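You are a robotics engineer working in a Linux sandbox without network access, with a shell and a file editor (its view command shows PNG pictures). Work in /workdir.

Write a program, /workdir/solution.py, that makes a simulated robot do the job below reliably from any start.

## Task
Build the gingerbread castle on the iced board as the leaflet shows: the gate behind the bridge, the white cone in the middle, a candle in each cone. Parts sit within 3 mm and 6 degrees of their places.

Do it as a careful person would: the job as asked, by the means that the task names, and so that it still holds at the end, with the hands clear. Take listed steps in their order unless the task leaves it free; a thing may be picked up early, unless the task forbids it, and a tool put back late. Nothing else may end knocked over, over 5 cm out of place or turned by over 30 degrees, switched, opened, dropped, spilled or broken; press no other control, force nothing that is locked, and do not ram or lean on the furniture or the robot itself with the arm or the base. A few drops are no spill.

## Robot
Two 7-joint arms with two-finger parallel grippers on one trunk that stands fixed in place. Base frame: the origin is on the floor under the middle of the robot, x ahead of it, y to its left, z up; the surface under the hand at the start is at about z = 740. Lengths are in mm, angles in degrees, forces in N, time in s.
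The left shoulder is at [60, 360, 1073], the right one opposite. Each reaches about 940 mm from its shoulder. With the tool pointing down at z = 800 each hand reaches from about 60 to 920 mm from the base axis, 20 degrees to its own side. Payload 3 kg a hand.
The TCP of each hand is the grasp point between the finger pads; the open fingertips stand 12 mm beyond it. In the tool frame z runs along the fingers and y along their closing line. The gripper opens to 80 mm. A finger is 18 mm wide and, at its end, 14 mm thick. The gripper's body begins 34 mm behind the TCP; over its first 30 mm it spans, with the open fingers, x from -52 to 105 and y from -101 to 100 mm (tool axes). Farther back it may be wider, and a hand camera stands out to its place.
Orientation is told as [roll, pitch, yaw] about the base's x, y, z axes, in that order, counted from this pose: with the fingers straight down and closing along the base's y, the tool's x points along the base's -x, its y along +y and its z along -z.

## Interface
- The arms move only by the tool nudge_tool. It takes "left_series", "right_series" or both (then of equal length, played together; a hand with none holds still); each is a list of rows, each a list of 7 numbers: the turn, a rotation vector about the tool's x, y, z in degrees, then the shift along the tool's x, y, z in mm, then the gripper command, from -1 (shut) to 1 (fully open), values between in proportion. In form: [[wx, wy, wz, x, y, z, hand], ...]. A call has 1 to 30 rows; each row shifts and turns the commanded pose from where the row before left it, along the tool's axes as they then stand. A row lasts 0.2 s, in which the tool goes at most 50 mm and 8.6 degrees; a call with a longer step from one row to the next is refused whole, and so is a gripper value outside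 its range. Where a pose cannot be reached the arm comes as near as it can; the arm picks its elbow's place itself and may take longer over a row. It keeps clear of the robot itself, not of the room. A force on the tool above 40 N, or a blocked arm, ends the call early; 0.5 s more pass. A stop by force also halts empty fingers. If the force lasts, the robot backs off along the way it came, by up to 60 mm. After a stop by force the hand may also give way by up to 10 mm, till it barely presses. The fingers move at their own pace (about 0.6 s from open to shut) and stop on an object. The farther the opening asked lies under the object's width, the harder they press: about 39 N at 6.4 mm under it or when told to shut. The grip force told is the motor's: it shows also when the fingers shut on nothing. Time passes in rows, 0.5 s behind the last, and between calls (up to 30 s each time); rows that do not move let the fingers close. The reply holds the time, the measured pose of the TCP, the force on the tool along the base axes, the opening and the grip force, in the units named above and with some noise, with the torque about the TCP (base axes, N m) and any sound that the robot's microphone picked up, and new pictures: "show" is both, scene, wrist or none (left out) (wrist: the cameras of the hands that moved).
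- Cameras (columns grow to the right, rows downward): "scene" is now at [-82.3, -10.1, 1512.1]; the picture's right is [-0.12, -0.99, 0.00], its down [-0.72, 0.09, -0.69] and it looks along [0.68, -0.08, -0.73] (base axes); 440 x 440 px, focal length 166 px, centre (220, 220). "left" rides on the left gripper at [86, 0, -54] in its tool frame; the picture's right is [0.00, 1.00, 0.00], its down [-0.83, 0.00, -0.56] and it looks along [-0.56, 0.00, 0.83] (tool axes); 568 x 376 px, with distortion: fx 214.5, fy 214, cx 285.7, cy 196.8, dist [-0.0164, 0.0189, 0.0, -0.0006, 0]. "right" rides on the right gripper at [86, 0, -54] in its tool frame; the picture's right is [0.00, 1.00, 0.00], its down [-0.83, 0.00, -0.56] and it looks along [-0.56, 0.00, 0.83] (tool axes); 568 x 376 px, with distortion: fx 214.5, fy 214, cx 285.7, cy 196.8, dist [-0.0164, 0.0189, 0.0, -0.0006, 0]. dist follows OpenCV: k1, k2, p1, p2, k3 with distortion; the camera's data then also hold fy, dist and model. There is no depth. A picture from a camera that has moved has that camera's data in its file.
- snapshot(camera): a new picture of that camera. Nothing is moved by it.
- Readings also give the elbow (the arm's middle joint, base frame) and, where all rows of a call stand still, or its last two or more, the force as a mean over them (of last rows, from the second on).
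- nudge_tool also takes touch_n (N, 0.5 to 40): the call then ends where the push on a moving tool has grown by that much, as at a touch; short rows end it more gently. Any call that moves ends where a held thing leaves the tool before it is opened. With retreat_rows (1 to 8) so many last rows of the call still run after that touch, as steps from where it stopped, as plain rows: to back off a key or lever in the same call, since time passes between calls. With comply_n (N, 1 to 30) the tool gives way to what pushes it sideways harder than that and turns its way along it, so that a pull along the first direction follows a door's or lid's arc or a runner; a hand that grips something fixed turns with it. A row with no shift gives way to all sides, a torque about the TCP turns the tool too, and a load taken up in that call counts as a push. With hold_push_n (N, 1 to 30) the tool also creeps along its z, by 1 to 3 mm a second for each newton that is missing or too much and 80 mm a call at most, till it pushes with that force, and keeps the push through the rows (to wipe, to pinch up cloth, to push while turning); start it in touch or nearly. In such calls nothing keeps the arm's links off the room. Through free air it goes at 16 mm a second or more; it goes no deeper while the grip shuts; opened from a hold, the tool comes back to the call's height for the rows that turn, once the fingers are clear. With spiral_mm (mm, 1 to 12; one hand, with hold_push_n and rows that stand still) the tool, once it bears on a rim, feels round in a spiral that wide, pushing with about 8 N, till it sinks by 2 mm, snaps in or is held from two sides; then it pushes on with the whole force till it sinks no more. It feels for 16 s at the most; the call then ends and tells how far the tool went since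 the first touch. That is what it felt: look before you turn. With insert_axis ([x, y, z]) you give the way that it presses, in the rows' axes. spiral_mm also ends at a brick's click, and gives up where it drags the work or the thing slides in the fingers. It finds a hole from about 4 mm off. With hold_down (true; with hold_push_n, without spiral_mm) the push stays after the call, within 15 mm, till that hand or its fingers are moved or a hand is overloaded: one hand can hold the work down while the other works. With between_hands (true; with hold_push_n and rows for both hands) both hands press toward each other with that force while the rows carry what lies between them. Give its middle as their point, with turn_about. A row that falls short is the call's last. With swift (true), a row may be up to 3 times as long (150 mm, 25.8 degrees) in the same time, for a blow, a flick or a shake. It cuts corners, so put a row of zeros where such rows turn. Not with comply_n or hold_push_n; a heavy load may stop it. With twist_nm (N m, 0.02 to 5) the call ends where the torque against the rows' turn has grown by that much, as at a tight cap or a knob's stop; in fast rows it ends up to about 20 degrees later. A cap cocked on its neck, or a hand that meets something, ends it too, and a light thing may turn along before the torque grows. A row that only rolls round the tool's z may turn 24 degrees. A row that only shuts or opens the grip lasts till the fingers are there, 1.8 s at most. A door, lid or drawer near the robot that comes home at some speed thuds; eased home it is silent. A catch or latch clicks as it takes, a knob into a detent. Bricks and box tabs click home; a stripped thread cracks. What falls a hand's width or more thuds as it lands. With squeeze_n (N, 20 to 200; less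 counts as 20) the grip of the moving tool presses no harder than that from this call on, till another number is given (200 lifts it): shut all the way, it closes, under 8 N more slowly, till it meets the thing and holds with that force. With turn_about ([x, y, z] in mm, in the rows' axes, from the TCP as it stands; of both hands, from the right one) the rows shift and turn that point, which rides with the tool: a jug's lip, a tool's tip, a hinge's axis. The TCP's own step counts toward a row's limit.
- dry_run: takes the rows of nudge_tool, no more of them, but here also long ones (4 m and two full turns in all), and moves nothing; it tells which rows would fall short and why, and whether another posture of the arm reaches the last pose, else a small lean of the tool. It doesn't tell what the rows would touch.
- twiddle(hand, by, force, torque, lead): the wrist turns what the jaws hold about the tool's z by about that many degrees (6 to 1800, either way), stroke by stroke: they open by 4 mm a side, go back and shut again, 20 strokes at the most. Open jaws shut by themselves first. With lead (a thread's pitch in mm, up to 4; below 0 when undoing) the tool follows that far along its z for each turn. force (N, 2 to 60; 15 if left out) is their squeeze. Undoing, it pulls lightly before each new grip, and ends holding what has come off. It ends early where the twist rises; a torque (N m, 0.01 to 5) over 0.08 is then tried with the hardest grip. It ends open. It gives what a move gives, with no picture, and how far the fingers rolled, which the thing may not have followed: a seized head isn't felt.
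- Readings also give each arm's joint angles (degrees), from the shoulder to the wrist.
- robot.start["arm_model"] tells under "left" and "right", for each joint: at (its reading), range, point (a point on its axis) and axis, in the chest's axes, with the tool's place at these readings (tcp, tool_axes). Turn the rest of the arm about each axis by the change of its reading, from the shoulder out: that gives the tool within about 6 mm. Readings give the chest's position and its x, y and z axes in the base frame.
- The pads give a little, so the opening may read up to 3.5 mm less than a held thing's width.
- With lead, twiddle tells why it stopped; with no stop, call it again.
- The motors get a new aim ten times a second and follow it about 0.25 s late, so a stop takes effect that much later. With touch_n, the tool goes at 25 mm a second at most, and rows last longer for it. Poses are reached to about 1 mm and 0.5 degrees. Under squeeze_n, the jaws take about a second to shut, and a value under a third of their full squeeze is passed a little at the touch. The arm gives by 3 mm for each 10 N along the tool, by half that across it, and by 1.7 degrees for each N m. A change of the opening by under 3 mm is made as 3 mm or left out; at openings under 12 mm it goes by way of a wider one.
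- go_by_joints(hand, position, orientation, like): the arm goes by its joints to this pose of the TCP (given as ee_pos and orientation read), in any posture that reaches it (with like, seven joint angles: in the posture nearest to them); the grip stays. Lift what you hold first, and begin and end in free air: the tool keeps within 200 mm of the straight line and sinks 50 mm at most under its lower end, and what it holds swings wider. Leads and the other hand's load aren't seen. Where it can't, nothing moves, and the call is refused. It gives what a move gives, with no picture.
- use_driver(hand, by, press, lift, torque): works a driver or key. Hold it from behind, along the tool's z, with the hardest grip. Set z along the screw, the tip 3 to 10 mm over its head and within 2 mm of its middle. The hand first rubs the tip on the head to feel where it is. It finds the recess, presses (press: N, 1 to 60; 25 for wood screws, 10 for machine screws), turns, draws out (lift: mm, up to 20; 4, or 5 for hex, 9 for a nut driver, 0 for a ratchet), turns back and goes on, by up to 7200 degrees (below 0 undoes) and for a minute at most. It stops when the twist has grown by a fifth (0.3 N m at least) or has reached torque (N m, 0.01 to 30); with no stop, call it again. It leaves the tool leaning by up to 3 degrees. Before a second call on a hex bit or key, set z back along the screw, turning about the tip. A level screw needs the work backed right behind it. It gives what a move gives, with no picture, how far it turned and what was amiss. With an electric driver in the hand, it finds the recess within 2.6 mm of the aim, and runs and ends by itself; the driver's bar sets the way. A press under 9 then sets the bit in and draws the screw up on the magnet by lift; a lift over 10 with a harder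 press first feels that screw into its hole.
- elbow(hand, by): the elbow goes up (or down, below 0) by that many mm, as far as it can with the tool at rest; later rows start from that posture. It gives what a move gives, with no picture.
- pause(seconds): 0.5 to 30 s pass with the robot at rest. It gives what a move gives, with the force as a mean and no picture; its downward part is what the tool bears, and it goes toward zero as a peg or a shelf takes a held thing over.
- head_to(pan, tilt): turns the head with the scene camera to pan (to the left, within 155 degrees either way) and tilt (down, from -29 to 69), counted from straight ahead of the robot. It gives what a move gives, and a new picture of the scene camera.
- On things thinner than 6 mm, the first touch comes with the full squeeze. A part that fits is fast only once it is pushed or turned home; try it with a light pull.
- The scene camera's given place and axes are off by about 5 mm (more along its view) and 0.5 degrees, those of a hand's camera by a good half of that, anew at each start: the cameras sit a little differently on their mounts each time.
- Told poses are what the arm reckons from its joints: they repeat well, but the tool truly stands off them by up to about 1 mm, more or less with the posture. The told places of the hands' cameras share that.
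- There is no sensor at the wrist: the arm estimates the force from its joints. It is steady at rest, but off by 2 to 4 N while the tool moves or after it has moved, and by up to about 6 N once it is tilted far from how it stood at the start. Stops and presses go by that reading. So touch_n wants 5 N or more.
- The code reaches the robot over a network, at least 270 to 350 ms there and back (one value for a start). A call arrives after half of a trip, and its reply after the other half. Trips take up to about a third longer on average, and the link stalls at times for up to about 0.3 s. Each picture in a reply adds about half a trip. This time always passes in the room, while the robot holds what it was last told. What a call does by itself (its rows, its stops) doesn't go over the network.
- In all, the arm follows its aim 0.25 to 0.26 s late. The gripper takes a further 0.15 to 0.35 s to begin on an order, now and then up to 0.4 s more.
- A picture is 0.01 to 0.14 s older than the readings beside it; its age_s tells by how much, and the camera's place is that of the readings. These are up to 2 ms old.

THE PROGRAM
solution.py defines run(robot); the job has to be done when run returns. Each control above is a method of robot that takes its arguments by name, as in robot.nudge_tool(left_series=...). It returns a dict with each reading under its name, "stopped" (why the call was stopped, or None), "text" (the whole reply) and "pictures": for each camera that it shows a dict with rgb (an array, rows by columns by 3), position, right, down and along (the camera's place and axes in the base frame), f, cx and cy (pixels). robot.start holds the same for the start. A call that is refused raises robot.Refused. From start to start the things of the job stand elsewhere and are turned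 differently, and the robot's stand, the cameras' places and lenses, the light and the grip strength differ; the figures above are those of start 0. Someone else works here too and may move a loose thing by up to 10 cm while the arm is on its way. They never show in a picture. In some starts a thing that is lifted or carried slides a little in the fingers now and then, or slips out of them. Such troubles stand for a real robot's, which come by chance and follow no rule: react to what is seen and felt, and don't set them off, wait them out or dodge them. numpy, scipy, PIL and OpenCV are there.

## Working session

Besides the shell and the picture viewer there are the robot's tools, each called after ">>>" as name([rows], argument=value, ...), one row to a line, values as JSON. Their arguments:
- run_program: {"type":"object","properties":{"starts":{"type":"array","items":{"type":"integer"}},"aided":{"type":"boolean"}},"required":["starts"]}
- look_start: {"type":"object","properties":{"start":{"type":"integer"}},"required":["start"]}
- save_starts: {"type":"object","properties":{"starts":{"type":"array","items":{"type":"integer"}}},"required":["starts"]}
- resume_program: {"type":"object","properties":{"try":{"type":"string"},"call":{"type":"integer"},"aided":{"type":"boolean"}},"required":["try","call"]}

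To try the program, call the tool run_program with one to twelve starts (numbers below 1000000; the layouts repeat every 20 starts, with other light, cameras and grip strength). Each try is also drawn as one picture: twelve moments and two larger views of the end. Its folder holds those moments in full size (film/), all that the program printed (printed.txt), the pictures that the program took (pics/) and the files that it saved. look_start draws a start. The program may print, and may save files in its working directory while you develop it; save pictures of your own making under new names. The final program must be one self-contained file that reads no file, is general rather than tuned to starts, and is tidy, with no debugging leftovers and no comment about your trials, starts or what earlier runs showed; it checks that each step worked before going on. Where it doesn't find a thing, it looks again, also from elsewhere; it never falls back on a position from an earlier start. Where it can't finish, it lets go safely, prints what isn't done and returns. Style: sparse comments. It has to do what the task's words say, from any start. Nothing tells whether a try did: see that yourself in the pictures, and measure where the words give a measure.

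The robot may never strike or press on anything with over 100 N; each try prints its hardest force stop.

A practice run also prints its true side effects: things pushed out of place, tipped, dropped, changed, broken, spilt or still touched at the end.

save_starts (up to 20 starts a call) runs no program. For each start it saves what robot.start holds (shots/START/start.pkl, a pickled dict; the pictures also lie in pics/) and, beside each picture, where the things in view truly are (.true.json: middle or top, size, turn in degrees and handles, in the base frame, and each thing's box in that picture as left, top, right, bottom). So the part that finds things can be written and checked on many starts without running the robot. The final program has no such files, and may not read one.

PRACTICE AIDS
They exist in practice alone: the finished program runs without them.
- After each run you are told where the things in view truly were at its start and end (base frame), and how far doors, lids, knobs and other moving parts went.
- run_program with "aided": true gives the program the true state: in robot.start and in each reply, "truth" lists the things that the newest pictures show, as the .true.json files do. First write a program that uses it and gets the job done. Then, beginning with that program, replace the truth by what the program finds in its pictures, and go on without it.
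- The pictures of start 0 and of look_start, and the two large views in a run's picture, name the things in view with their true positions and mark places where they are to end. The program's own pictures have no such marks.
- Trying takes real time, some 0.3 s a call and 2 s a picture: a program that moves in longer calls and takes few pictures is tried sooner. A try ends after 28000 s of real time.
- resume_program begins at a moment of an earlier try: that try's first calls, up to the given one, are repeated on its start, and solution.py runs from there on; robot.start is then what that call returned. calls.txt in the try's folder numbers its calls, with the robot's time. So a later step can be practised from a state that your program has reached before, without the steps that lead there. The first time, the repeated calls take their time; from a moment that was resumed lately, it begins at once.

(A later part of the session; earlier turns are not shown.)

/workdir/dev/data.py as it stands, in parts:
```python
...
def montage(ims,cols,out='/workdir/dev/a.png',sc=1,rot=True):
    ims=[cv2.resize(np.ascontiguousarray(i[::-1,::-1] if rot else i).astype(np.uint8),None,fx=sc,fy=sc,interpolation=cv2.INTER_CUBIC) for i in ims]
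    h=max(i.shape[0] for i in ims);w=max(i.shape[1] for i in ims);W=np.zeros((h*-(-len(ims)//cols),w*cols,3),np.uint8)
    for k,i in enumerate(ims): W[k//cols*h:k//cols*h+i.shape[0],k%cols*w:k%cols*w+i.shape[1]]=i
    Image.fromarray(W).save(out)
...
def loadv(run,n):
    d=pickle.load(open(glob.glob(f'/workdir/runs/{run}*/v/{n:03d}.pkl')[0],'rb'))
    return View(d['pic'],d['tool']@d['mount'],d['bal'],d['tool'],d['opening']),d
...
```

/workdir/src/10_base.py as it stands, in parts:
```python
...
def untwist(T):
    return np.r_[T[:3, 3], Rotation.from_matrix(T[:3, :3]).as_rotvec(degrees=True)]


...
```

>>> run_program(starts=[123,128,129,130,131,132,133,134,135,136,138,139], aided=true)

```text
start 123: the program ran to its end; ended at 1044 s after 503 calls; force stops 0; side effects: none; picture: runs/017_start123/film.png
truly, at the start (base frame, mm): iced cake board middle [612.0, -91.0, 749.0], turned -170.0 degrees; big gingerbread tower middle [678.0, 227.0, 800.0], turned -87.0 degrees; grooved gingerbread tower middle [674.0, 316.0, 790.0], turned -87.0 degrees; grooved gingerbread tower middle [682.0, 137.0, 790.0], turned -87.0 degrees; grooved gingerbread tower middle [594.0, 313.0, 790.0], turned 3.0 degrees; grooved gingerbread tower middle [602.0, 133.0, 790.0], turned 93.0 degrees; gingerbread gate panel middle [626.0, -425.0, 777.0], turned -98.0 degrees; gingerbread window panel middle [684.0, -433.0, 777.0], turned -98.0 degrees; gingerbread window panel middle [569.0, -417.0, 777.0], turned -98.0 degrees; gingerbread window panel middle [511.0, -409.0, 777.0], turned -98.0 degrees; pink wafer cone middle [517.0, 309.0, 769.0], turned -87.0 degrees; birthday candle middle [457.0, -321.0, 772.0], turned -98.0 degrees; pink wafer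 cone middle [525.0, 129.0, 769.0], turned -87.0 degrees; birthday candle middle [452.0, -361.0, 772.0], turned -98.0 degrees; pink wafer cone middle [444.0, 306.0, 769.0], turned -87.0 degrees; birthday candle middle [446.0, -400.0, 772.0], turned -98.0 degrees
truly, at the end (base frame, mm): iced cake board middle [612.0, -91.0, 749.0], turned -170.0 degrees; big gingerbread tower middle [616.0, -112.0, 808.0], turned -80.0 degrees; grooved gingerbread tower middle [667.0, -41.0, 798.0], turned -171.0 degrees; grooved gingerbread tower middle [544.0, -61.0, 798.0], turned -80.0 degrees; grooved gingerbread tower middle [565.0, -183.0, 798.0], turned 9.0 degrees; grooved gingerbread tower middle [687.0, -164.0, 798.0], turned 99.0 degrees; gingerbread gate panel middle [605.0, -51.0, 791.0], turned -170.0 degrees; gingerbread window panel middle [625.0, -173.0, 791.0], turned -171.0 degrees; gingerbread window panel middle [555.0, -123.0, 791.0], turned -80.0 degrees; gingerbread window panel middle [677.0, -102.0, 791.0], turned -81.0 degrees; pink wafer cone middle [565.0, -183.0, 862.0], turned -63.0 degrees; birthday candle middle [544.0, -61.0, 901.0], turned -75.0 degrees; pink wafer cone middle [687.0, -163.0, 862.0], turned -108.0 degrees; birthday candle middle [668.0, -41.0, 901.0], turned -76.0 degrees; pink wafer cone middle [544.0, -62.0, 862.0], turned -33.0 degrees; birthday candle middle [615.0, -111.0, 921.0], turned -76.0 degrees
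The castle is built.
calls [460, 131] clock 1044.2 cpu 105 MB 199

start 128: the program ran to its end; ended at 1036 s after 503 calls; force stops 0; side effects: none; picture: runs/017_start128/film.png
truly, at the start (base frame, mm): iced cake board middle [595.0, -15.0, 749.0], turned -96.0 degrees; big gingerbread tower middle [668.0, 282.0, 800.0], turned -90.0 degrees; grooved gingerbread tower middle [668.0, 372.0, 790.0], turned -90.0 degrees; grooved gingerbread tower middle [668.0, 192.0, 790.0], turned -90.0 degrees; grooved gingerbread tower middle [588.0, 372.0, 790.0], turned 0.0 degrees; grooved gingerbread tower middle [588.0, 192.0, 790.0], turned 90.0 degrees; gingerbread gate panel middle [613.0, -296.0, 777.0], turned -92.0 degrees; gingerbread window panel middle [671.0, -299.0, 777.0], turned -92.0 degrees; gingerbread window panel middle [555.0, -294.0, 777.0], turned -92.0 degrees; gingerbread window panel middle [497.0, -292.0, 777.0], turned -92.0 degrees; pink wafer cone middle [511.0, 373.0, 769.0], turned -90.0 degrees; pink wafer cone middle [511.0, 193.0, 769.0], turned -90.0 degrees; pink wafer cone middle [438.0, 373.0, 769.0], turned -90.0 degrees; pink wafer cone middle [438.0, 283.0, 769.0], turned -90.0 degrees; white wafer cone middle [511.0, 283.0, 769.0], turned -90.0 degrees; chocolate bridge middle [588.0, 282.0, 752.0], turned -90.0 degrees
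truly, at the end (base frame, mm): iced cake board middle [595.0, -15.0, 749.0], turned -96.0 degrees; big gingerbread tower middle [617.0, -18.0, 808.0], turned -96.0 degrees; grooved gingerbread tower middle [685.0, 38.0, 798.0], turned 174.0 degrees; grooved gingerbread tower middle [562.0, 51.0, 798.0], turned -96.0 degrees; grooved gingerbread tower middle [672.0, -86.0, 798.0], turned 84.0 degrees; grooved gingerbread tower middle [548.0, -72.0, 798.0], turned -6.0 degrees; gingerbread gate panel middle [556.0, -12.0, 791.0], turned -96.0 degrees; gingerbread window panel middle [610.0, -79.0, 791.0], turned 174.0 degrees; gingerbread window panel middle [623.0, 45.0, 791.0], turned 174.0 degrees; gingerbread window panel middle [679.0, -26.0, 791.0], turned -96.0 degrees; pink wafer cone middle [562.0, 51.0, 862.0], turned -111.0 degrees; birthday candle middle [617.0, -18.0, 921.0], turned -67.0 degrees; pink wafer cone middle [685.0, 37.0, 862.0], turned -96.0 degrees; birthday candle middle [685.0, 37.0, 901.0], turned -66.0 degrees; pink wafer cone middle [548.0, -71.0, 862.0], turned -126.0 degrees; birthday candle middle [562.0, 51.0, 901.0], turned -67.0 degrees
The castle is built.
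calls [457, 131] clock 1035.8 cpu 103 MB 199

start 129: the program ran to its end; ended at 1087 s after 518 calls; force stops 0; side effects: none; picture: runs/017_start129/film.png
truly, at the start (base frame, mm): iced cake board middle [603.0, -8.0, 749.0], turned -93.0 degrees; big gingerbread tower middle [673.0, 290.0, 800.0], turned -87.0 degrees; grooved gingerbread tower middle [669.0, 380.0, 790.0], turned -87.0 degrees; grooved gingerbread tower middle [677.0, 200.0, 790.0], turned -87.0 degrees; grooved gingerbread tower middle [589.0, 376.0, 790.0], turned 3.0 degrees; grooved gingerbread tower middle [597.0, 197.0, 790.0], turned 93.0 degrees; gingerbread gate panel middle [679.0, -374.0, 777.0], turned -88.0 degrees; gingerbread window panel middle [737.0, -372.0, 777.0], turned -88.0 degrees; gingerbread window panel middle [621.0, -376.0, 777.0], turned -88.0 degrees; gingerbread window panel middle [563.0, -378.0, 777.0], turned -88.0 degrees; pink wafer cone middle [512.0, 373.0, 769.0], turned -87.0 degrees; birthday candle middle [495.0, -300.0, 772.0], turned -88.0 degrees; pink wafer cone middle [521.0, 193.0, 769.0], turned -87.0 degrees; birthday candle middle [496.0, -340.0, 772.0], turned -88.0 degrees; pink wafer cone middle [439.0, 370.0, 769.0], turned -87.0 degrees; birthday candle middle [497.0, -380.0, 772.0], turned -88.0 degrees
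truly, at the end (base frame, mm): iced cake board middle [603.0, -8.0, 749.0], turned -93.0 degrees; big gingerbread tower middle [624.0, -9.0, 808.0], turned -93.0 degrees; grooved gingerbread tower middle [690.0, 50.0, 798.0], turned 177.0 degrees; grooved gingerbread tower middle [566.0, 56.0, 798.0], turned -94.0 degrees; grooved gingerbread tower middle [683.0, -75.0, 798.0], turned 87.0 degrees; grooved gingerbread tower middle [559.0, -68.0, 798.0], turned -3.0 degrees; gingerbread gate panel middle [562.0, -5.0, 791.0], turned -93.0 degrees; gingerbread window panel middle [687.0, -12.0, 791.0], turned -93.0 degrees; gingerbread window panel middle [628.0, 53.0, 791.0], turned 177.0 degrees; gingerbread window panel middle [621.0, -71.0, 791.0], turned 177.0 degrees; pink wafer cone middle [683.0, -74.0, 862.0], turned -121.0 degrees; birthday candle middle [558.0, -67.0, 901.0], turned -75.0 degrees; pink wafer cone middle [690.0, 50.0, 862.0], turned -96.0 degrees; pink wafer cone middle [558.0, -68.0, 862.0], turned -121.0 degrees; birthday candle middle [566.0, 57.0, 901.0], turned -46.0 degrees; pink wafer cone middle [566.0, 57.0, 862.0], turned -78.0 degrees
Setback: the pink cone is not where it was.
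The castle is built.
calls [465, 134] clock 1086.8 cpu 98 MB 187

start 130: the program ran to its end; ended at 585 s after 260 calls; force stops 0; side effects: none; picture: runs/017_start130/film.png
truly, at the start (base frame, mm): iced cake board middle [626.0, -12.0, 749.0], turned -90.0 degrees; big gingerbread tower middle [728.0, 288.0, 800.0], turned -99.0 degrees; grooved gingerbread tower middle [743.0, 377.0, 790.0], turned -99.0 degrees; grooved gingerbread tower middle [713.0, 200.0, 790.0], turned -99.0 degrees; grooved gingerbread tower middle [664.0, 390.0, 790.0], turned -9.0 degrees; grooved gingerbread tower middle [634.0, 213.0, 790.0], turned 81.0 degrees; gingerbread gate panel middle [690.0, -351.0, 777.0], turned -88.0 degrees; gingerbread window panel middle [748.0, -349.0, 777.0], turned -88.0 degrees; gingerbread window panel middle [632.0, -354.0, 777.0], turned -88.0 degrees; gingerbread window panel middle [574.0, -356.0, 777.0], turned -88.0 degrees; pink wafer cone middle [588.0, 403.0, 769.0], turned -99.0 degrees; pink wafer cone middle [558.0, 226.0, 769.0], turned -99.0 degrees; pink wafer cone middle [516.0, 415.0, 769.0], turned -99.0 degrees; pink wafer cone middle [501.0, 326.0, 769.0], turned -99.0 degrees; white wafer cone middle [573.0, 314.0, 769.0], turned -99.0 degrees; chocolate bridge middle [649.0, 302.0, 752.0], turned -99.0 degrees
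truly, at the end (base frame, mm): iced cake board middle [626.0, -12.0, 749.0], turned -90.0 degrees; big gingerbread tower middle [649.0, -12.0, 808.0], turned -180.0 degrees; grooved gingerbread tower middle [710.0, 50.0, 798.0], turned 179.0 degrees; grooved gingerbread tower middle [586.0, 50.0, 798.0], turned -90.0 degrees; grooved gingerbread tower middle [586.0, -74.0, 798.0], turned 0.0 degrees; grooved gingerbread tower middle [710.0, -74.0, 798.0], turned 90.0 degrees; gingerbread gate panel middle [586.0, -12.0, 791.0], turned -90.0 degrees; gingerbread window panel middle [709.0, -12.0, 791.0], turned -90.0 degrees; gingerbread window panel middle [648.0, 50.0, 791.0], turned -180.0 degrees; gingerbread window panel middle [648.0, -74.0, 791.0], turned -180.0 degrees; pink wafer cone middle [588.0, 403.0, 769.0], turned -99.0 degrees; birthday candle middle [505.0, -278.0, 772.0], turned -88.0 degrees; pink wafer cone middle [558.0, 226.0, 769.0], turned -99.0 degrees; birthday candle middle [506.0, -318.0, 772.0], turned -88.0 degrees; pink wafer cone middle [516.0, 415.0, 769.0], turned -99.0 degrees; birthday candle middle [508.0, -358.0, 772.0], turned -88.0 degrees
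Setback: the bridge is not where it was.
Setback: there is no way to bring a bridge to its place.
Setback: there is no way to bring a bridge to its place.
Setback: there is no way to bring a bridge to its place.
Setback: there is no way to bring a bridge to its place.
Setback: there is no way to bring a bridge to its place.
Not done, not in place: 1 x bridge, 4 x pink cone, 1 x white cone, 5 x candle
calls [234, 70] clock 585.2 cpu 631 MB 182

start 131: the program ran to its end; ended at 1086 s after 515 calls; force stops 0; side effects: none; picture: runs/017_start131/film.png
truly, at the start (base frame, mm): iced cake board middle [602.0, -86.0, 749.0], turned -101.0 degrees; big gingerbread tower middle [672.0, 211.0, 800.0], turned -88.0 degrees; grooved gingerbread tower middle [669.0, 301.0, 790.0], turned -88.0 degrees; grooved gingerbread tower middle [675.0, 121.0, 790.0], turned -88.0 degrees; grooved gingerbread tower middle [589.0, 298.0, 790.0], turned 2.0 degrees; grooved gingerbread tower middle [595.0, 118.0, 790.0], turned 92.0 degrees; gingerbread gate panel middle [620.0, -405.0, 777.0], turned -94.0 degrees; gingerbread window panel middle [678.0, -409.0, 777.0], turned -94.0 degrees; gingerbread window panel middle [562.0, -401.0, 777.0], turned -94.0 degrees; gingerbread window panel middle [505.0, -396.0, 777.0], turned -94.0 degrees; pink wafer cone middle [512.0, 295.0, 769.0], turned -88.0 degrees; birthday candle middle [445.0, -311.0, 772.0], turned -94.0 degrees; pink wafer cone middle [518.0, 115.0, 769.0], turned -88.0 degrees; birthday candle middle [442.0, -351.0, 772.0], turned -94.0 degrees; pink wafer cone middle [439.0, 293.0, 769.0], turned -88.0 degrees; birthday candle middle [439.0, -391.0, 772.0], turned -94.0 degrees
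truly, at the end (base frame, mm): iced cake board middle [602.0, -86.0, 749.0], turned -101.0 degrees; big gingerbread tower middle [623.0, -90.0, 808.0], turned -101.0 degrees; grooved gingerbread tower middle [550.0, -139.0, 798.0], turned -11.0 degrees; grooved gingerbread tower middle [672.0, -162.0, 798.0], turned 79.0 degrees; grooved gingerbread tower middle [574.0, -17.0, 798.0], turned -102.0 degrees; grooved gingerbread tower middle [696.0, -40.0, 798.0], turned 169.0 degrees; gingerbread gate panel middle [562.0, -77.0, 791.0], turned -101.0 degrees; gingerbread window panel middle [635.0, -29.0, 791.0], turned 169.0 degrees; gingerbread window panel middle [612.0, -151.0, 791.0], turned 169.0 degrees; gingerbread window panel middle [684.0, -102.0, 791.0], turned -101.0 degrees; pink wafer cone middle [573.0, -17.0, 862.0], turned -130.0 degrees; birthday candle middle [623.0, -90.0, 921.0], turned -82.0 degrees; pink wafer cone middle [695.0, -41.0, 862.0], turned -99.0 degrees; birthday candle middle [574.0, -17.0, 901.0], turned -65.0 degrees; pink wafer cone middle [550.0, -139.0, 862.0], turned -144.0 degrees; birthday candle middle [672.0, -163.0, 901.0], turned -77.0 degrees
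Setback: the white cone is not where it was.
The castle is built.
calls [464, 135] clock 1086.3 cpu 95 MB 185

start 132: the program ran to its end; ended at 1053 s after 510 calls; force stops 0; side effects: none; picture: runs/017_start132/film.png
truly, at the start (base frame, mm): iced cake board middle [589.0, 13.0, 749.0], turned -83.0 degrees; big gingerbread tower middle [671.0, 332.0, 800.0], turned -87.0 degrees; grooved gingerbread tower middle [666.0, 422.0, 790.0], turned -87.0 degrees; grooved gingerbread tower middle [676.0, 242.0, 790.0], turned -87.0 degrees; grooved gingerbread tower middle [586.0, 417.0, 790.0], turned 3.0 degrees; grooved gingerbread tower middle [596.0, 238.0, 790.0], turned 93.0 degrees; gingerbread gate panel middle [633.0, -268.0, 777.0], turned -92.0 degrees; gingerbread window panel middle [691.0, -269.0, 777.0], turned -92.0 degrees; gingerbread window panel middle [575.0, -266.0, 777.0], turned -92.0 degrees; gingerbread window panel middle [517.0, -265.0, 777.0], turned -92.0 degrees; pink wafer cone middle [509.0, 413.0, 769.0], turned -87.0 degrees; birthday candle middle [453.0, -183.0, 772.0], turned -92.0 degrees; pink wafer cone middle [519.0, 233.0, 769.0], turned -87.0 degrees; birthday candle middle [452.0, -223.0, 772.0], turned -92.0 degrees; pink wafer cone middle [436.0, 409.0, 769.0], turned -87.0 degrees; birthday candle middle [451.0, -263.0, 772.0], turned -92.0 degrees
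truly, at the end (base frame, mm): iced cake board middle [589.0, 13.0, 749.0], turned -83.0 degrees; big gingerbread tower middle [611.0, 16.0, 808.0], turned -82.0 degrees; grooved gingerbread tower middle [665.0, 86.0, 798.0], turned -173.0 degrees; grooved gingerbread tower middle [542.0, 69.0, 798.0], turned -83.0 degrees; grooved gingerbread tower middle [557.0, -54.0, 798.0], turned 8.0 degrees; grooved gingerbread tower middle [680.0, -38.0, 798.0], turned 97.0 degrees; gingerbread gate panel middle [549.0, 8.0, 791.0], turned -83.0 degrees; gingerbread window panel middle [602.0, 78.0, 791.0], turned -173.0 degrees; gingerbread window panel middle [618.0, -46.0, 791.0], turned -173.0 degrees; gingerbread window panel middle [672.0, 24.0, 791.0], turned -83.0 degrees; pink wafer cone middle [558.0, -54.0, 862.0], turned -49.0 degrees; birthday candle middle [558.0, -53.0, 901.0], turned -71.0 degrees; pink wafer cone middle [680.0, -37.0, 862.0], turned -110.0 degrees; birthday candle middle [664.0, 85.0, 901.0], turned -56.0 degrees; pink wafer cone middle [541.0, 70.0, 862.0], turned 144.0 degrees; birthday candle middle [680.0, -38.0, 901.0], turned -73.0 degrees
Setback: the bridge is not where it was.
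The castle is built.
calls [465, 134] clock 1053.1 cpu 98 MB 187

start 133: the program ran to its end; ended at 1091 s after 517 calls; force stops 0; side effects: none; picture: runs/017_start133/film.png
truly, at the start (base frame, mm): iced cake board middle [624.0, -33.0, 749.0], turned -96.0 degrees; big gingerbread tower middle [735.0, 248.0, 800.0], turned -92.0 degrees; grooved gingerbread tower middle [738.0, 338.0, 790.0], turned -92.0 degrees; grooved gingerbread tower middle [732.0, 158.0, 790.0], turned -92.0 degrees; grooved gingerbread tower middle [659.0, 341.0, 790.0], turned -2.0 degrees; grooved gingerbread tower middle [652.0, 161.0, 790.0], turned 88.0 degrees; gingerbread gate panel middle [677.0, -361.0, 777.0], turned -91.0 degrees; gingerbread window panel middle [735.0, -361.0, 777.0], turned -91.0 degrees; gingerbread window panel middle [619.0, -360.0, 777.0], turned -91.0 degrees; gingerbread window panel middle [561.0, -360.0, 777.0], turned -91.0 degrees; pink wafer cone middle [582.0, 343.0, 769.0], turned -92.0 degrees; birthday candle middle [496.0, -279.0, 772.0], turned -91.0 degrees; pink wafer cone middle [575.0, 164.0, 769.0], turned -92.0 degrees; birthday candle middle [496.0, -319.0, 772.0], turned -91.0 degrees; pink wafer cone middle [509.0, 346.0, 769.0], turned -92.0 degrees; birthday candle middle [495.0, -359.0, 772.0], turned -91.0 degrees
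truly, at the end (base frame, mm): iced cake board middle [624.0, -33.0, 749.0], turned -96.0 degrees; big gingerbread tower middle [646.0, -36.0, 808.0], turned -96.0 degrees; grooved gingerbread tower middle [714.0, 20.0, 798.0], turned 173.0 degrees; grooved gingerbread tower middle [591.0, 32.0, 798.0], turned -96.0 degrees; grooved gingerbread tower middle [701.0, -104.0, 798.0], turned 84.0 degrees; grooved gingerbread tower middle [578.0, -92.0, 798.0], turned -6.0 degrees; gingerbread gate panel middle [584.0, -31.0, 791.0], turned -96.0 degrees; gingerbread window panel middle [640.0, -97.0, 791.0], turned 174.0 degrees; gingerbread window panel middle [706.0, -43.0, 791.0], turned -96.0 degrees; gingerbread window panel middle [652.0, 26.0, 791.0], turned 174.0 degrees; pink wafer cone middle [590.0, 33.0, 862.0], turned -114.0 degrees; birthday candle middle [590.0, 33.0, 901.0], turned -65.0 degrees; pink wafer cone middle [714.0, 20.0, 862.0], turned -97.0 degrees; birthday candle middle [646.0, -35.0, 921.0], turned -67.0 degrees; pink wafer cone middle [578.0, -91.0, 862.0], turned -114.0 degrees; birthday candle middle [713.0, 20.0, 901.0], turned -68.0 degrees
Setback: the pink cone is not where it was.
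The castle is built.
calls [468, 136] clock 1090.5 cpu 105 MB 200

start 134: the program ran to its end; ended at 1268 s after 593 calls; force stops 0; side effects: none; picture: runs/017_start134/film.png
truly, at the start (base frame, mm): iced cake board middle [713.0, -189.0, 749.0], turned -83.0 degrees; big gingerbread tower middle [769.0, 117.0, 800.0], turned -92.0 degrees; grooved gingerbread tower middle [773.0, 207.0, 790.0], turned -92.0 degrees; grooved gingerbread tower middle [765.0, 27.0, 790.0], turned -92.0 degrees; grooved gingerbread tower middle [693.0, 210.0, 790.0], turned -2.0 degrees; grooved gingerbread tower middle [685.0, 30.0, 790.0], turned 88.0 degrees; gingerbread gate panel middle [720.0, -490.0, 777.0], turned -91.0 degrees; gingerbread window panel middle [778.0, -491.0, 777.0], turned -91.0 degrees; gingerbread window panel middle [662.0, -489.0, 777.0], turned -91.0 degrees; gingerbread window panel middle [604.0, -489.0, 777.0], turned -91.0 degrees; pink wafer cone middle [616.0, 214.0, 769.0], turned -92.0 degrees; birthday candle middle [539.0, -408.0, 772.0], turned -91.0 degrees; pink wafer cone middle [608.0, 34.0, 769.0], turned -92.0 degrees; birthday candle middle [539.0, -448.0, 772.0], turned -91.0 degrees; pink wafer cone middle [543.0, 217.0, 769.0], turned -92.0 degrees; birthday candle middle [538.0, -488.0, 772.0], turned -91.0 degrees
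truly, at the end (base frame, mm): iced cake board middle [713.0, -189.0, 749.0], turned -83.0 degrees; big gingerbread tower middle [735.0, -186.0, 808.0], turned -83.0 degrees; grooved gingerbread tower middle [666.0, -132.0, 798.0], turned -83.0 degrees; grooved gingerbread tower middle [789.0, -117.0, 798.0], turned -173.0 degrees; grooved gingerbread tower middle [681.0, -255.0, 798.0], turned 7.0 degrees; grooved gingerbread tower middle [804.0, -240.0, 798.0], turned 97.0 degrees; gingerbread gate panel middle [673.0, -193.0, 791.0], turned -83.0 degrees; gingerbread window panel middle [795.0, -179.0, 791.0], turned -83.0 degrees; gingerbread window panel middle [741.0, -247.0, 791.0], turned -173.0 degrees; gingerbread window panel middle [727.0, -124.0, 791.0], turned -173.0 degrees; pink wafer cone middle [665.0, -132.0, 862.0], turned -71.0 degrees; birthday candle middle [789.0, -117.0, 901.0], turned 25.0 degrees; pink wafer cone middle [804.0, -240.0, 862.0], turned -116.0 degrees; birthday candle middle [680.0, -254.0, 901.0], turned -83.0 degrees; pink wafer cone middle [681.0, -254.0, 862.0], turned -85.0 degrees; birthday candle middle [665.0, -132.0, 901.0], turned -56.0 degrees
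Setback: not sitting right: candle.
Setback: not sitting right: candle.
The castle is built.
calls [542, 156] clock 1267.8 cpu 112 MB 185

start 135: the program ran to its end; ended at 1073 s after 510 calls; force stops 0; side effects: none; picture: runs/017_start135/film.png
truly, at the start (base frame, mm): iced cake board middle [639.0, -81.0, 749.0], turned -101.0 degrees; big gingerbread tower middle [742.0, 240.0, 800.0], turned -87.0 degrees; grooved gingerbread tower middle [738.0, 330.0, 790.0], turned -87.0 degrees; grooved gingerbread tower middle [746.0, 150.0, 790.0], turned -87.0 degrees; grooved gingerbread tower middle [658.0, 326.0, 790.0], turned 3.0 degrees; grooved gingerbread tower middle [666.0, 146.0, 790.0], turned 93.0 degrees; gingerbread gate panel middle [723.0, -422.0, 777.0], turned -90.0 degrees; gingerbread window panel middle [781.0, -422.0, 777.0], turned -90.0 degrees; gingerbread window panel middle [665.0, -422.0, 777.0], turned -90.0 degrees; gingerbread window panel middle [607.0, -422.0, 777.0], turned -90.0 degrees; pink wafer cone middle [581.0, 323.0, 769.0], turned -87.0 degrees; birthday candle middle [541.0, -342.0, 772.0], turned -90.0 degrees; pink wafer cone middle [589.0, 143.0, 769.0], turned -87.0 degrees; birthday candle middle [541.0, -382.0, 772.0], turned -90.0 degrees; pink wafer cone middle [508.0, 319.0, 769.0], turned -87.0 degrees; birthday candle middle [541.0, -422.0, 772.0], turned -90.0 degrees
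truly, at the end (base frame, mm): iced cake board middle [639.0, -81.0, 749.0], turned -101.0 degrees; big gingerbread tower middle [661.0, -84.0, 808.0], turned -100.0 degrees; grooved gingerbread tower middle [710.0, -158.0, 798.0], turned 79.0 degrees; grooved gingerbread tower middle [610.0, -12.0, 798.0], turned -101.0 degrees; grooved gingerbread tower middle [588.0, -134.0, 798.0], turned -10.0 degrees; grooved gingerbread tower middle [733.0, -35.0, 798.0], turned 170.0 degrees; gingerbread gate panel middle [599.0, -74.0, 791.0], turned -101.0 degrees; gingerbread window panel middle [721.0, -96.0, 791.0], turned -101.0 degrees; gingerbread window panel middle [671.0, -24.0, 791.0], turned 169.0 degrees; gingerbread window panel middle [648.0, -146.0, 791.0], turned 169.0 degrees; pink wafer cone middle [611.0, -13.0, 862.0], turned -53.0 degrees; birthday candle middle [611.0, -13.0, 901.0], turned -55.0 degrees; pink wafer cone middle [732.0, -35.0, 862.0], turned -109.0 degrees; birthday candle middle [710.0, -158.0, 901.0], turned -70.0 degrees; pink wafer cone middle [587.0, -135.0, 862.0], turned -130.0 degrees; pink wafer cone middle [710.0, -158.0, 862.0], turned -53.0 degrees
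The castle is built.
calls [469, 137] clock 1072.6 cpu 114 MB 204

start 136: the program ran to its end; ended at 1015 s after 505 calls; force stops 0; side effects: none; picture: runs/017_start136/film.png
truly, at the start (base frame, mm): iced cake board middle [500.0, 10.0, 749.0], turned -85.0 degrees; big gingerbread tower middle [647.0, 354.0, 800.0], turned -90.0 degrees; grooved gingerbread tower middle [648.0, 444.0, 790.0], turned -90.0 degrees; grooved gingerbread tower middle [647.0, 264.0, 790.0], turned -90.0 degrees; grooved gingerbread tower middle [568.0, 445.0, 790.0], turned 0.0 degrees; grooved gingerbread tower middle [567.0, 265.0, 790.0], turned 90.0 degrees; gingerbread gate panel middle [578.0, -274.0, 777.0], turned -87.0 degrees; gingerbread window panel middle [636.0, -271.0, 777.0], turned -87.0 degrees; gingerbread window panel middle [520.0, -278.0, 777.0], turned -87.0 degrees; gingerbread window panel middle [462.0, -281.0, 777.0], turned -87.0 degrees; pink wafer cone middle [491.0, 445.0, 769.0], turned -90.0 degrees; birthday candle middle [392.0, -205.0, 772.0], turned -87.0 degrees; pink wafer cone middle [490.0, 265.0, 769.0], turned -90.0 degrees; birthday candle middle [394.0, -245.0, 772.0], turned -87.0 degrees; pink wafer cone middle [418.0, 446.0, 769.0], turned -90.0 degrees; birthday candle middle [397.0, -285.0, 772.0], turned -87.0 degrees
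truly, at the end (base frame, mm): iced cake board middle [500.0, 10.0, 749.0], turned -85.0 degrees; big gingerbread tower middle [522.0, 12.0, 808.0], turned -175.0 degrees; grooved gingerbread tower middle [578.0, 80.0, 798.0], turned -175.0 degrees; grooved gingerbread tower middle [454.0, 68.0, 798.0], turned -84.0 degrees; grooved gingerbread tower middle [466.0, -55.0, 798.0], turned 6.0 degrees; grooved gingerbread tower middle [589.0, -44.0, 798.0], turned 95.0 degrees; gingerbread gate panel middle [460.0, 7.0, 791.0], turned -85.0 degrees; gingerbread window panel middle [517.0, 74.0, 791.0], turned -174.0 degrees; gingerbread window panel middle [528.0, -49.0, 791.0], turned -175.0 degrees; gingerbread window panel middle [583.0, 19.0, 791.0], turned -84.0 degrees; pink wafer cone middle [578.0, 79.0, 862.0], turned -100.0 degrees; birthday candle middle [589.0, -43.0, 901.0], turned -68.0 degrees; pink wafer cone middle [589.0, -43.0, 862.0], turned -116.0 degrees; birthday candle middle [466.0, -55.0, 901.0], turned -68.0 degrees; pink wafer cone middle [455.0, 68.0, 862.0], turned -130.0 degrees; birthday candle middle [455.0, 68.0, 901.0], turned -51.0 degrees
The castle is built.
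calls [454, 131] clock 1015.1 cpu 103 MB 200

start 138: the program ran to its end; ended at 1125 s after 532 calls; force stops 0; side effects: none; picture: runs/017_start138/film.png
truly, at the start (base frame, mm): iced cake board middle [629.0, -83.0, 749.0], turned -79.0 degrees; big gingerbread tower middle [721.0, 230.0, 800.0], turned -84.0 degrees; grooved gingerbread tower middle [712.0, 320.0, 790.0], turned -84.0 degrees; grooved gingerbread tower middle [731.0, 141.0, 790.0], turned -84.0 degrees; grooved gingerbread tower middle [633.0, 311.0, 790.0], turned 6.0 degrees; grooved gingerbread tower middle [651.0, 132.0, 790.0], turned 96.0 degrees; gingerbread gate panel middle [679.0, -370.0, 777.0], turned -91.0 degrees; gingerbread window panel middle [737.0, -371.0, 777.0], turned -91.0 degrees; gingerbread window panel middle [621.0, -369.0, 777.0], turned -91.0 degrees; gingerbread window panel middle [563.0, -368.0, 777.0], turned -91.0 degrees; pink wafer cone middle [556.0, 303.0, 769.0], turned -84.0 degrees; birthday candle middle [499.0, -286.0, 772.0], turned -91.0 degrees; pink wafer cone middle [575.0, 124.0, 769.0], turned -84.0 degrees; birthday candle middle [498.0, -326.0, 772.0], turned -91.0 degrees; pink wafer cone middle [483.0, 296.0, 769.0], turned -84.0 degrees; birthday candle middle [497.0, -366.0, 772.0], turned -91.0 degrees
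truly, at the end (base frame, mm): iced cake board middle [629.0, -83.0, 749.0], turned -79.0 degrees; big gingerbread tower middle [650.0, -78.0, 808.0], turned -79.0 degrees; grooved gingerbread tower middle [700.0, -6.0, 798.0], turned -169.0 degrees; grooved gingerbread tower middle [578.0, -30.0, 798.0], turned -79.0 degrees; grooved gingerbread tower middle [602.0, -151.0, 798.0], turned 11.0 degrees; grooved gingerbread tower middle [724.0, -128.0, 798.0], turned 101.0 degrees; gingerbread gate panel middle [589.0, -90.0, 791.0], turned -79.0 degrees; gingerbread window panel middle [639.0, -18.0, 791.0], turned -169.0 degrees; gingerbread window panel middle [663.0, -139.0, 791.0], turned -169.0 degrees; gingerbread window panel middle [712.0, -67.0, 791.0], turned -79.0 degrees; pink wafer cone middle [602.0, -151.0, 862.0], turned -148.0 degrees; birthday candle middle [602.0, -151.0, 901.0], turned -79.0 degrees; pink wafer cone middle [723.0, -128.0, 862.0], turned -103.0 degrees; birthday candle middle [700.0, -6.0, 901.0], turned -65.0 degrees; pink wafer cone middle [578.0, -29.0, 862.0], turned -28.0 degrees; birthday candle middle [723.0, -130.0, 901.0], turned -63.0 degrees
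Setback: the pink cone is not where it was.
Setback: not sitting right: candle.
The castle is built.
calls [488, 142] clock 1125.1 cpu 106 MB 184

start 139: the program ran to its end; ended at 1063 s after 513 calls; force stops 0; side effects: none; picture: runs/017_start139/film.png
truly, at the start (base frame, mm): iced cake board middle [613.0, 76.0, 749.0], turned -103.0 degrees; big gingerbread tower middle [734.0, 398.0, 800.0], turned -88.0 degrees; grooved gingerbread tower middle [731.0, 488.0, 790.0], turned -88.0 degrees; grooved gingerbread tower middle [737.0, 308.0, 790.0], turned -88.0 degrees; grooved gingerbread tower middle [651.0, 485.0, 790.0], turned 2.0 degrees; grooved gingerbread tower middle [657.0, 305.0, 790.0], turned 92.0 degrees; gingerbread gate panel middle [689.0, -236.0, 777.0], turned -94.0 degrees; gingerbread window panel middle [747.0, -240.0, 777.0], turned -94.0 degrees; gingerbread window panel middle [632.0, -232.0, 777.0], turned -94.0 degrees; gingerbread window panel middle [574.0, -228.0, 777.0], turned -94.0 degrees; pink wafer cone middle [574.0, 483.0, 769.0], turned -88.0 degrees; birthday candle middle [514.0, -143.0, 772.0], turned -94.0 degrees; pink wafer cone middle [580.0, 303.0, 769.0], turned -88.0 degrees; birthday candle middle [511.0, -183.0, 772.0], turned -94.0 degrees; pink wafer cone middle [501.0, 480.0, 769.0], turned -88.0 degrees; birthday candle middle [508.0, -223.0, 772.0], turned -94.0 degrees
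truly, at the end (base frame, mm): iced cake board middle [613.0, 76.0, 749.0], turned -103.0 degrees; big gingerbread tower middle [634.0, 71.0, 808.0], turned 167.0 degrees; grooved gingerbread tower middle [561.0, 24.0, 798.0], turned -13.0 degrees; grooved gingerbread tower middle [709.0, 118.0, 798.0], turned 167.0 degrees; grooved gingerbread tower middle [588.0, 145.0, 798.0], turned -103.0 degrees; grooved gingerbread tower middle [682.0, -3.0, 798.0], turned 78.0 degrees; gingerbread gate panel middle [575.0, 85.0, 791.0], turned -103.0 degrees; gingerbread window panel middle [620.0, 11.0, 791.0], turned -13.0 degrees; gingerbread window panel middle [649.0, 133.0, 791.0], turned -13.0 degrees; gingerbread window panel middle [694.0, 56.0, 791.0], turned -102.0 degrees; pink wafer cone middle [588.0, 146.0, 862.0], turned -41.0 degrees; birthday candle middle [709.0, 119.0, 901.0], turned -78.0 degrees; pink wafer cone middle [709.0, 119.0, 862.0], turned -100.0 degrees; birthday candle middle [588.0, 146.0, 901.0], turned -78.0 degrees; pink wafer cone middle [560.0, 24.0, 862.0], turned 167.0 degrees; birthday candle middle [681.0, -3.0, 901.0], turned -77.0 degrees
Setback: the white cone is not where it was.
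The castle is built.
calls [468, 136] clock 1063.3 cpu 99 MB 185
```

```bash
cd /workdir; python3 dev/err.py 017; for r in runs/017*; do echo $r; grep -E "TROUBLE|SLID|SLIP|ASKEW|GONE|ADOPT" $r/log.txt | cut -c1-170; done; grep -n -A30 "bridge is not where" runs/017_start130/log.txt | cut -c1-220
```

```text
017_start123 K0.9 1.0 1.5 1.7 1.3 G0.6 0.5 1.7 0.2 B0.1 1.9 0.4 1.6 0.6 W? 1.9 1.4 ? ? 1.9
017_start128 K0.9 0.6 1.0 0.8 0.5 G1.4 0.4 2.3 0.7 B0.4 0.3 1.7 1.0 0.9 W? 0.3 ? ? 0.9 0.7
017_start129 K1.1 0.6 1.0 1.1 0.7 G1.4 0.7 0.4 0.3 B1.2 1.0 1.8 0.7 0.5 W1.0 1.0 2.0 0.7 ? ?
017_start130 K1.1 0.5 0.5 0.5 0.5 G0.0 0.0 1.0 0.0 B? ? ? ? ? W? ? ? ? ? ?
017_start131 K0.8 0.9 1.1 1.2 1.3 G1.6 0.2 0.5 0.5 B1.5 1.6 0.9 0.6 1.3 W? 0.8 ? 0.6 ? 0.6
017_start132 K0.6 0.9 0.8 0.6 1.3 G0.3 0.4 0.8 1.5 B0.7 0.8 1.3 1.3 0.8 W0.4 ? 1.2 0.3 0.8 ?
017_start133 K0.9 1.0 1.6 0.8 0.5 G2.2 0.6 2.0 0.5 B0.4 0.7 0.6 0.6 0.1 W21.0 0.7 ? ? 1.0 0.3
017_start134 K0.6 0.7 0.7 0.6 0.6 G0.9 1.6 1.4 0.8 B? 0.8 1.4 0.3 ? W? 0.8 1.7 ? 0.3 ?
017_start135 K1.4 1.7 0.6 0.6 1.3 G1.0 0.8 1.1 1.5 B0.9 0.8 1.2 0.4 1.7 W0.6 0.8 1.2 0.4 0.7/4 ?
017_start136 K0.5 0.9 0.7 0.7 1.1 G0.5 1.1 1.8 0.6 B1.0 0.4 0.5 1.4 0.3 W0.9 0.4 0.5 1.4 ? ?
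017_start138 K1.1 0.6 0.8 0.9 0.6 G1.0 0.9 0.5 0.2 B0.8 0.8 0.7 0.3 1.0 W? ? 0.7 2.2/5 0.4 ?
017_start139 K0.7 0.6 1.2 1.2 0.7 G1.0 0.6 1.4 1.7 B0.6 0.6 0.6 0.3 1.5 W1.0 0.6 1.0 0.3 1.5 ?
runs/017_start123
runs/017_start128
runs/017_start129
    SLID tower [ -0.2  -0.7 -19.7   0.2   0.1  -0.1]
TROUBLE the pink cone is not where it was call 300
runs/017_start130
TROUBLE the bridge is not where it was call 251
TROUBLE there is no way to bring a bridge to its place call 259
TROUBLE there is no way to bring a bridge to its place call 259
TROUBLE there is no way to bring a bridge to its place call 259
TROUBLE there is no way to bring a bridge to its place call 259
TROUBLE there is no way to bring a bridge to its place call 259
runs/017_start131
    SLID tower [ -0.5  -0.1 -19.8  -0.   -0.3   0. ]
TROUBLE the white cone is not where it was call 367
    SLID candle [ -0.6   0.  -15.5   0.    0.6   0. ]
runs/017_start132
TROUBLE the bridge is not where it was call 246
runs/017_start133
TROUBLE the pink cone is not where it was call 346
runs/017_start134
  ASKEW 18 candle [-0.5 -0.1  0.   2.9 -4.   0. ] T(d[ 0.2 -2.8 -0.7] yaw-68 tilt5)
TROUBLE not sitting right: candle call 536
  ASKEW 17 candle [ 0.4  0.  -0.1 -2.3  3.7 -0. ] T(d[-14.6 122.4  -0.9] yaw25 tilt0)
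TROUBLE not sitting right: candle call 565
runs/017_start135
    SLID pink cone [-0.4  0.1 -2.6  0.1 -0.2 -0. ]
runs/017_start136
runs/017_start138
TROUBLE the pink cone is not where it was call 319
  ASKEW 17 candle [-0.4 -0.2 -0.1  1.9 -3.8  0. ] T(d[ 0.8 -2.9 -0.4] yaw-67 tilt4)
TROUBLE not sitting right: candle call 505
runs/017_start139
    SLID gate [  0.5   0.1 -23.7   0.   -0.2  -0.1]
TROUBLE the white cone is not where it was call 368
    SLID candle [ 0.1 -0.   2.   0.  -0.6 -0. ]
214:TROUBLE the bridge is not where it was call 251
215-  look 68 left [546.3 312.4 953. ] [ 0.2 -5.1 -5.5] open 80.2 t=540 elb [ 132.  355. 1392.]
216-  look 69 left [647.  309.3 959.4] [ -0.1  19.9 -65.7] open 80.2 t=545 elb [ 242.  316. 1341.]
217-  look 70 left [625.1 268.1 955.1] [ 0.  10.  54.5] open 80.2 t=552 elb [ 216.  331. 1358.]
218-  search 1.2s [('bridge', 644, 204, 743, 77, 0)] unsure []
219-TROUBLE there is no way to bring a bridge to its place call 259
220-TROUBLE there is no way to bring a bridge to its place call 259
221-TROUBLE there is no way to bring a bridge to its place call 259
222-TROUBLE there is no way to bring a bridge to its place call 259
223-TROUBLE there is no way to bring a bridge to its place call 259
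```

```bash
cd /workdir && cat > dev/t.py <<'EOF'
exec(open('/workdir/dev/data.py').read())
vs=[loadv('017_start130',n) for n in (68,69,70)]
print([ (t['name'],t['centre'],t['yaw']) for t in vs[0][1]['truth'] if 'bridge' in t['name'] or 'cone' in t['name']])
print([untwist(t) for t in vs[0][1]['trays']])
montage([v.rgb for v,_ in vs],2,sc=1.4)
EOF
python3 dev/t.py; cat dev/plansim.py
```

```text
[('pink wafer cone', [588.0, 403.0, 769.0], -99.0), ('pink wafer cone', [558.0, 226.0, 769.0], -99.0), ('pink wafer cone', [516.0, 415.0, 769.0], -99.0)]
[array([ 629.39, -353.31,  740.  ,    0.  ,    0.  ,    1.5 ]), array([618.05, 306.33, 740.  ,   0.  ,   0.  ,  -9.  ])]
exec(open('/workdir/dev/data.py').read())
import json,time
def layout(s):
    T=[]
    for c in ('scene','left','right'): T+=json.load(open(f'/workdir/shots/{s}/pics/000_{c}.true.json'))['things']
    return truthof([(0,0,{'truth':T})])
ref=builder('009_start0',14).things;K0=frame(ref[9].pose[:3,3],-93);P0=[t for t in ref if t.kind=='wall']
def sim(s,mod=None):
    L=layout(s);b=mkbuilder(s);b.board=[P for k,P in L if k=='board'][0];K=[P for k,P in L if k=='keep'][0]
    pan=[(k,P) for k,P in L if k in('wall','gate')];pan0=[t.pose for t in ref if t.kind in('wall','gate')]
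    R0=frame(np.mean([p[:3,3] for p in pan0],0),-95);R=frame(np.mean([p[:3,3] for k,p in pan],0),heading(pan[0][1][:,0]))
    b.things=[Thing(k,P) for k,P in pan]+[Thing(t.kind,(R@inverse(R0) if t.kind=='candle' else K@inverse(K0))@t.pose) for t in ref if t.kind not in('wall','gate')]
    found=[t for t in b.things if t.kind not in('wall','gate','candle')]
    b.trays=[at_height(K@frame(yaw=90)@frame((-112,0,0)),TABLE),at_height(R@frame(yaw=90)@frame((-32,0,0)),TABLE)]
    if mod: mod(b)
    st=dict(gap=99,stretch=0,rows=0,turn=0)
    def move(self,*path,pace=45):
        for g in path:
            for p in self.between(self.tool,g,pace): st['gap']=min(st['gap'],b.room.gap(p));(b.room.gap(p)<8 and print('tight',self.name,p[:3,3],np.array(self.angles(p)),b.room.gap(p),st['rows']));st['stretch']=max(st['stretch'],self.stretch(p));st['rows']+=1;st['turn']=max(st['turn'],abs(self.angles(p)[3]))
            self.tool=g
        if self.load: self.load.pose=self.tool@self.hold
    Arm.move=move;Arm.straighten=lambda s:None;b.sockets=[(t.kind,t.pose) for t in b.things if PARTS[t.kind].socket];Arm.can_follow=lambda *a:True;Arm.look=lambda s:None
    for arm in b.arms:
        for turn in (60,0,-60): b.look_at(arm,b.centre,turn,-5 if abs(turn)>20 else -15,240)
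        for side in SURVEY: b.look_at(arm,b.centre+(0,315*arm.side,0),*side)
    out=[];t0=time.time()
    try:
      while place:=b.next_place():
        p=b.plan(place);d=p.place is not None;a=p.arm;th=p.thing;th.pose=p.pick.pose
        b.travel(a,at_height(p.pick.tool,th.top+32));a.tool=p.pick.tool;a.load,a.hold=th,inverse(a.tool)@th.pose
        b.travel(a,shifted(p.put.tool,UP*(14+PARTS[th.kind].entry)));a.load=None;th.pose=p.put.pose;a.tool=at_height(p.put.tool,th.top+32)
        if d: th.place=place;place.thing=th
        out.append(('' if d else '*')+th.kind[0]+a.name[0].upper()+('%.0f'%p.cost if p.cost>3 else '')+('^%.0f'%hand_gap(p.pick.tool,PARTS[th.kind].before,[(RIMS,t) for t in b.trays]) if 'cone' in th.kind else '')+('/%d'%(180-tilt(p.put.tool)+.5) if tilt(p.put.tool)<175 else ''))
    except Trouble as e: out.append(str(e))
    print(s,' '.join(out),{k:int(v) for k,v in st.items()},'%.0fs'%(time.time()-t0))
if __name__=='__main__':
    for s in map(int,sys.argv[1:] or range(20)): sim(s)
```

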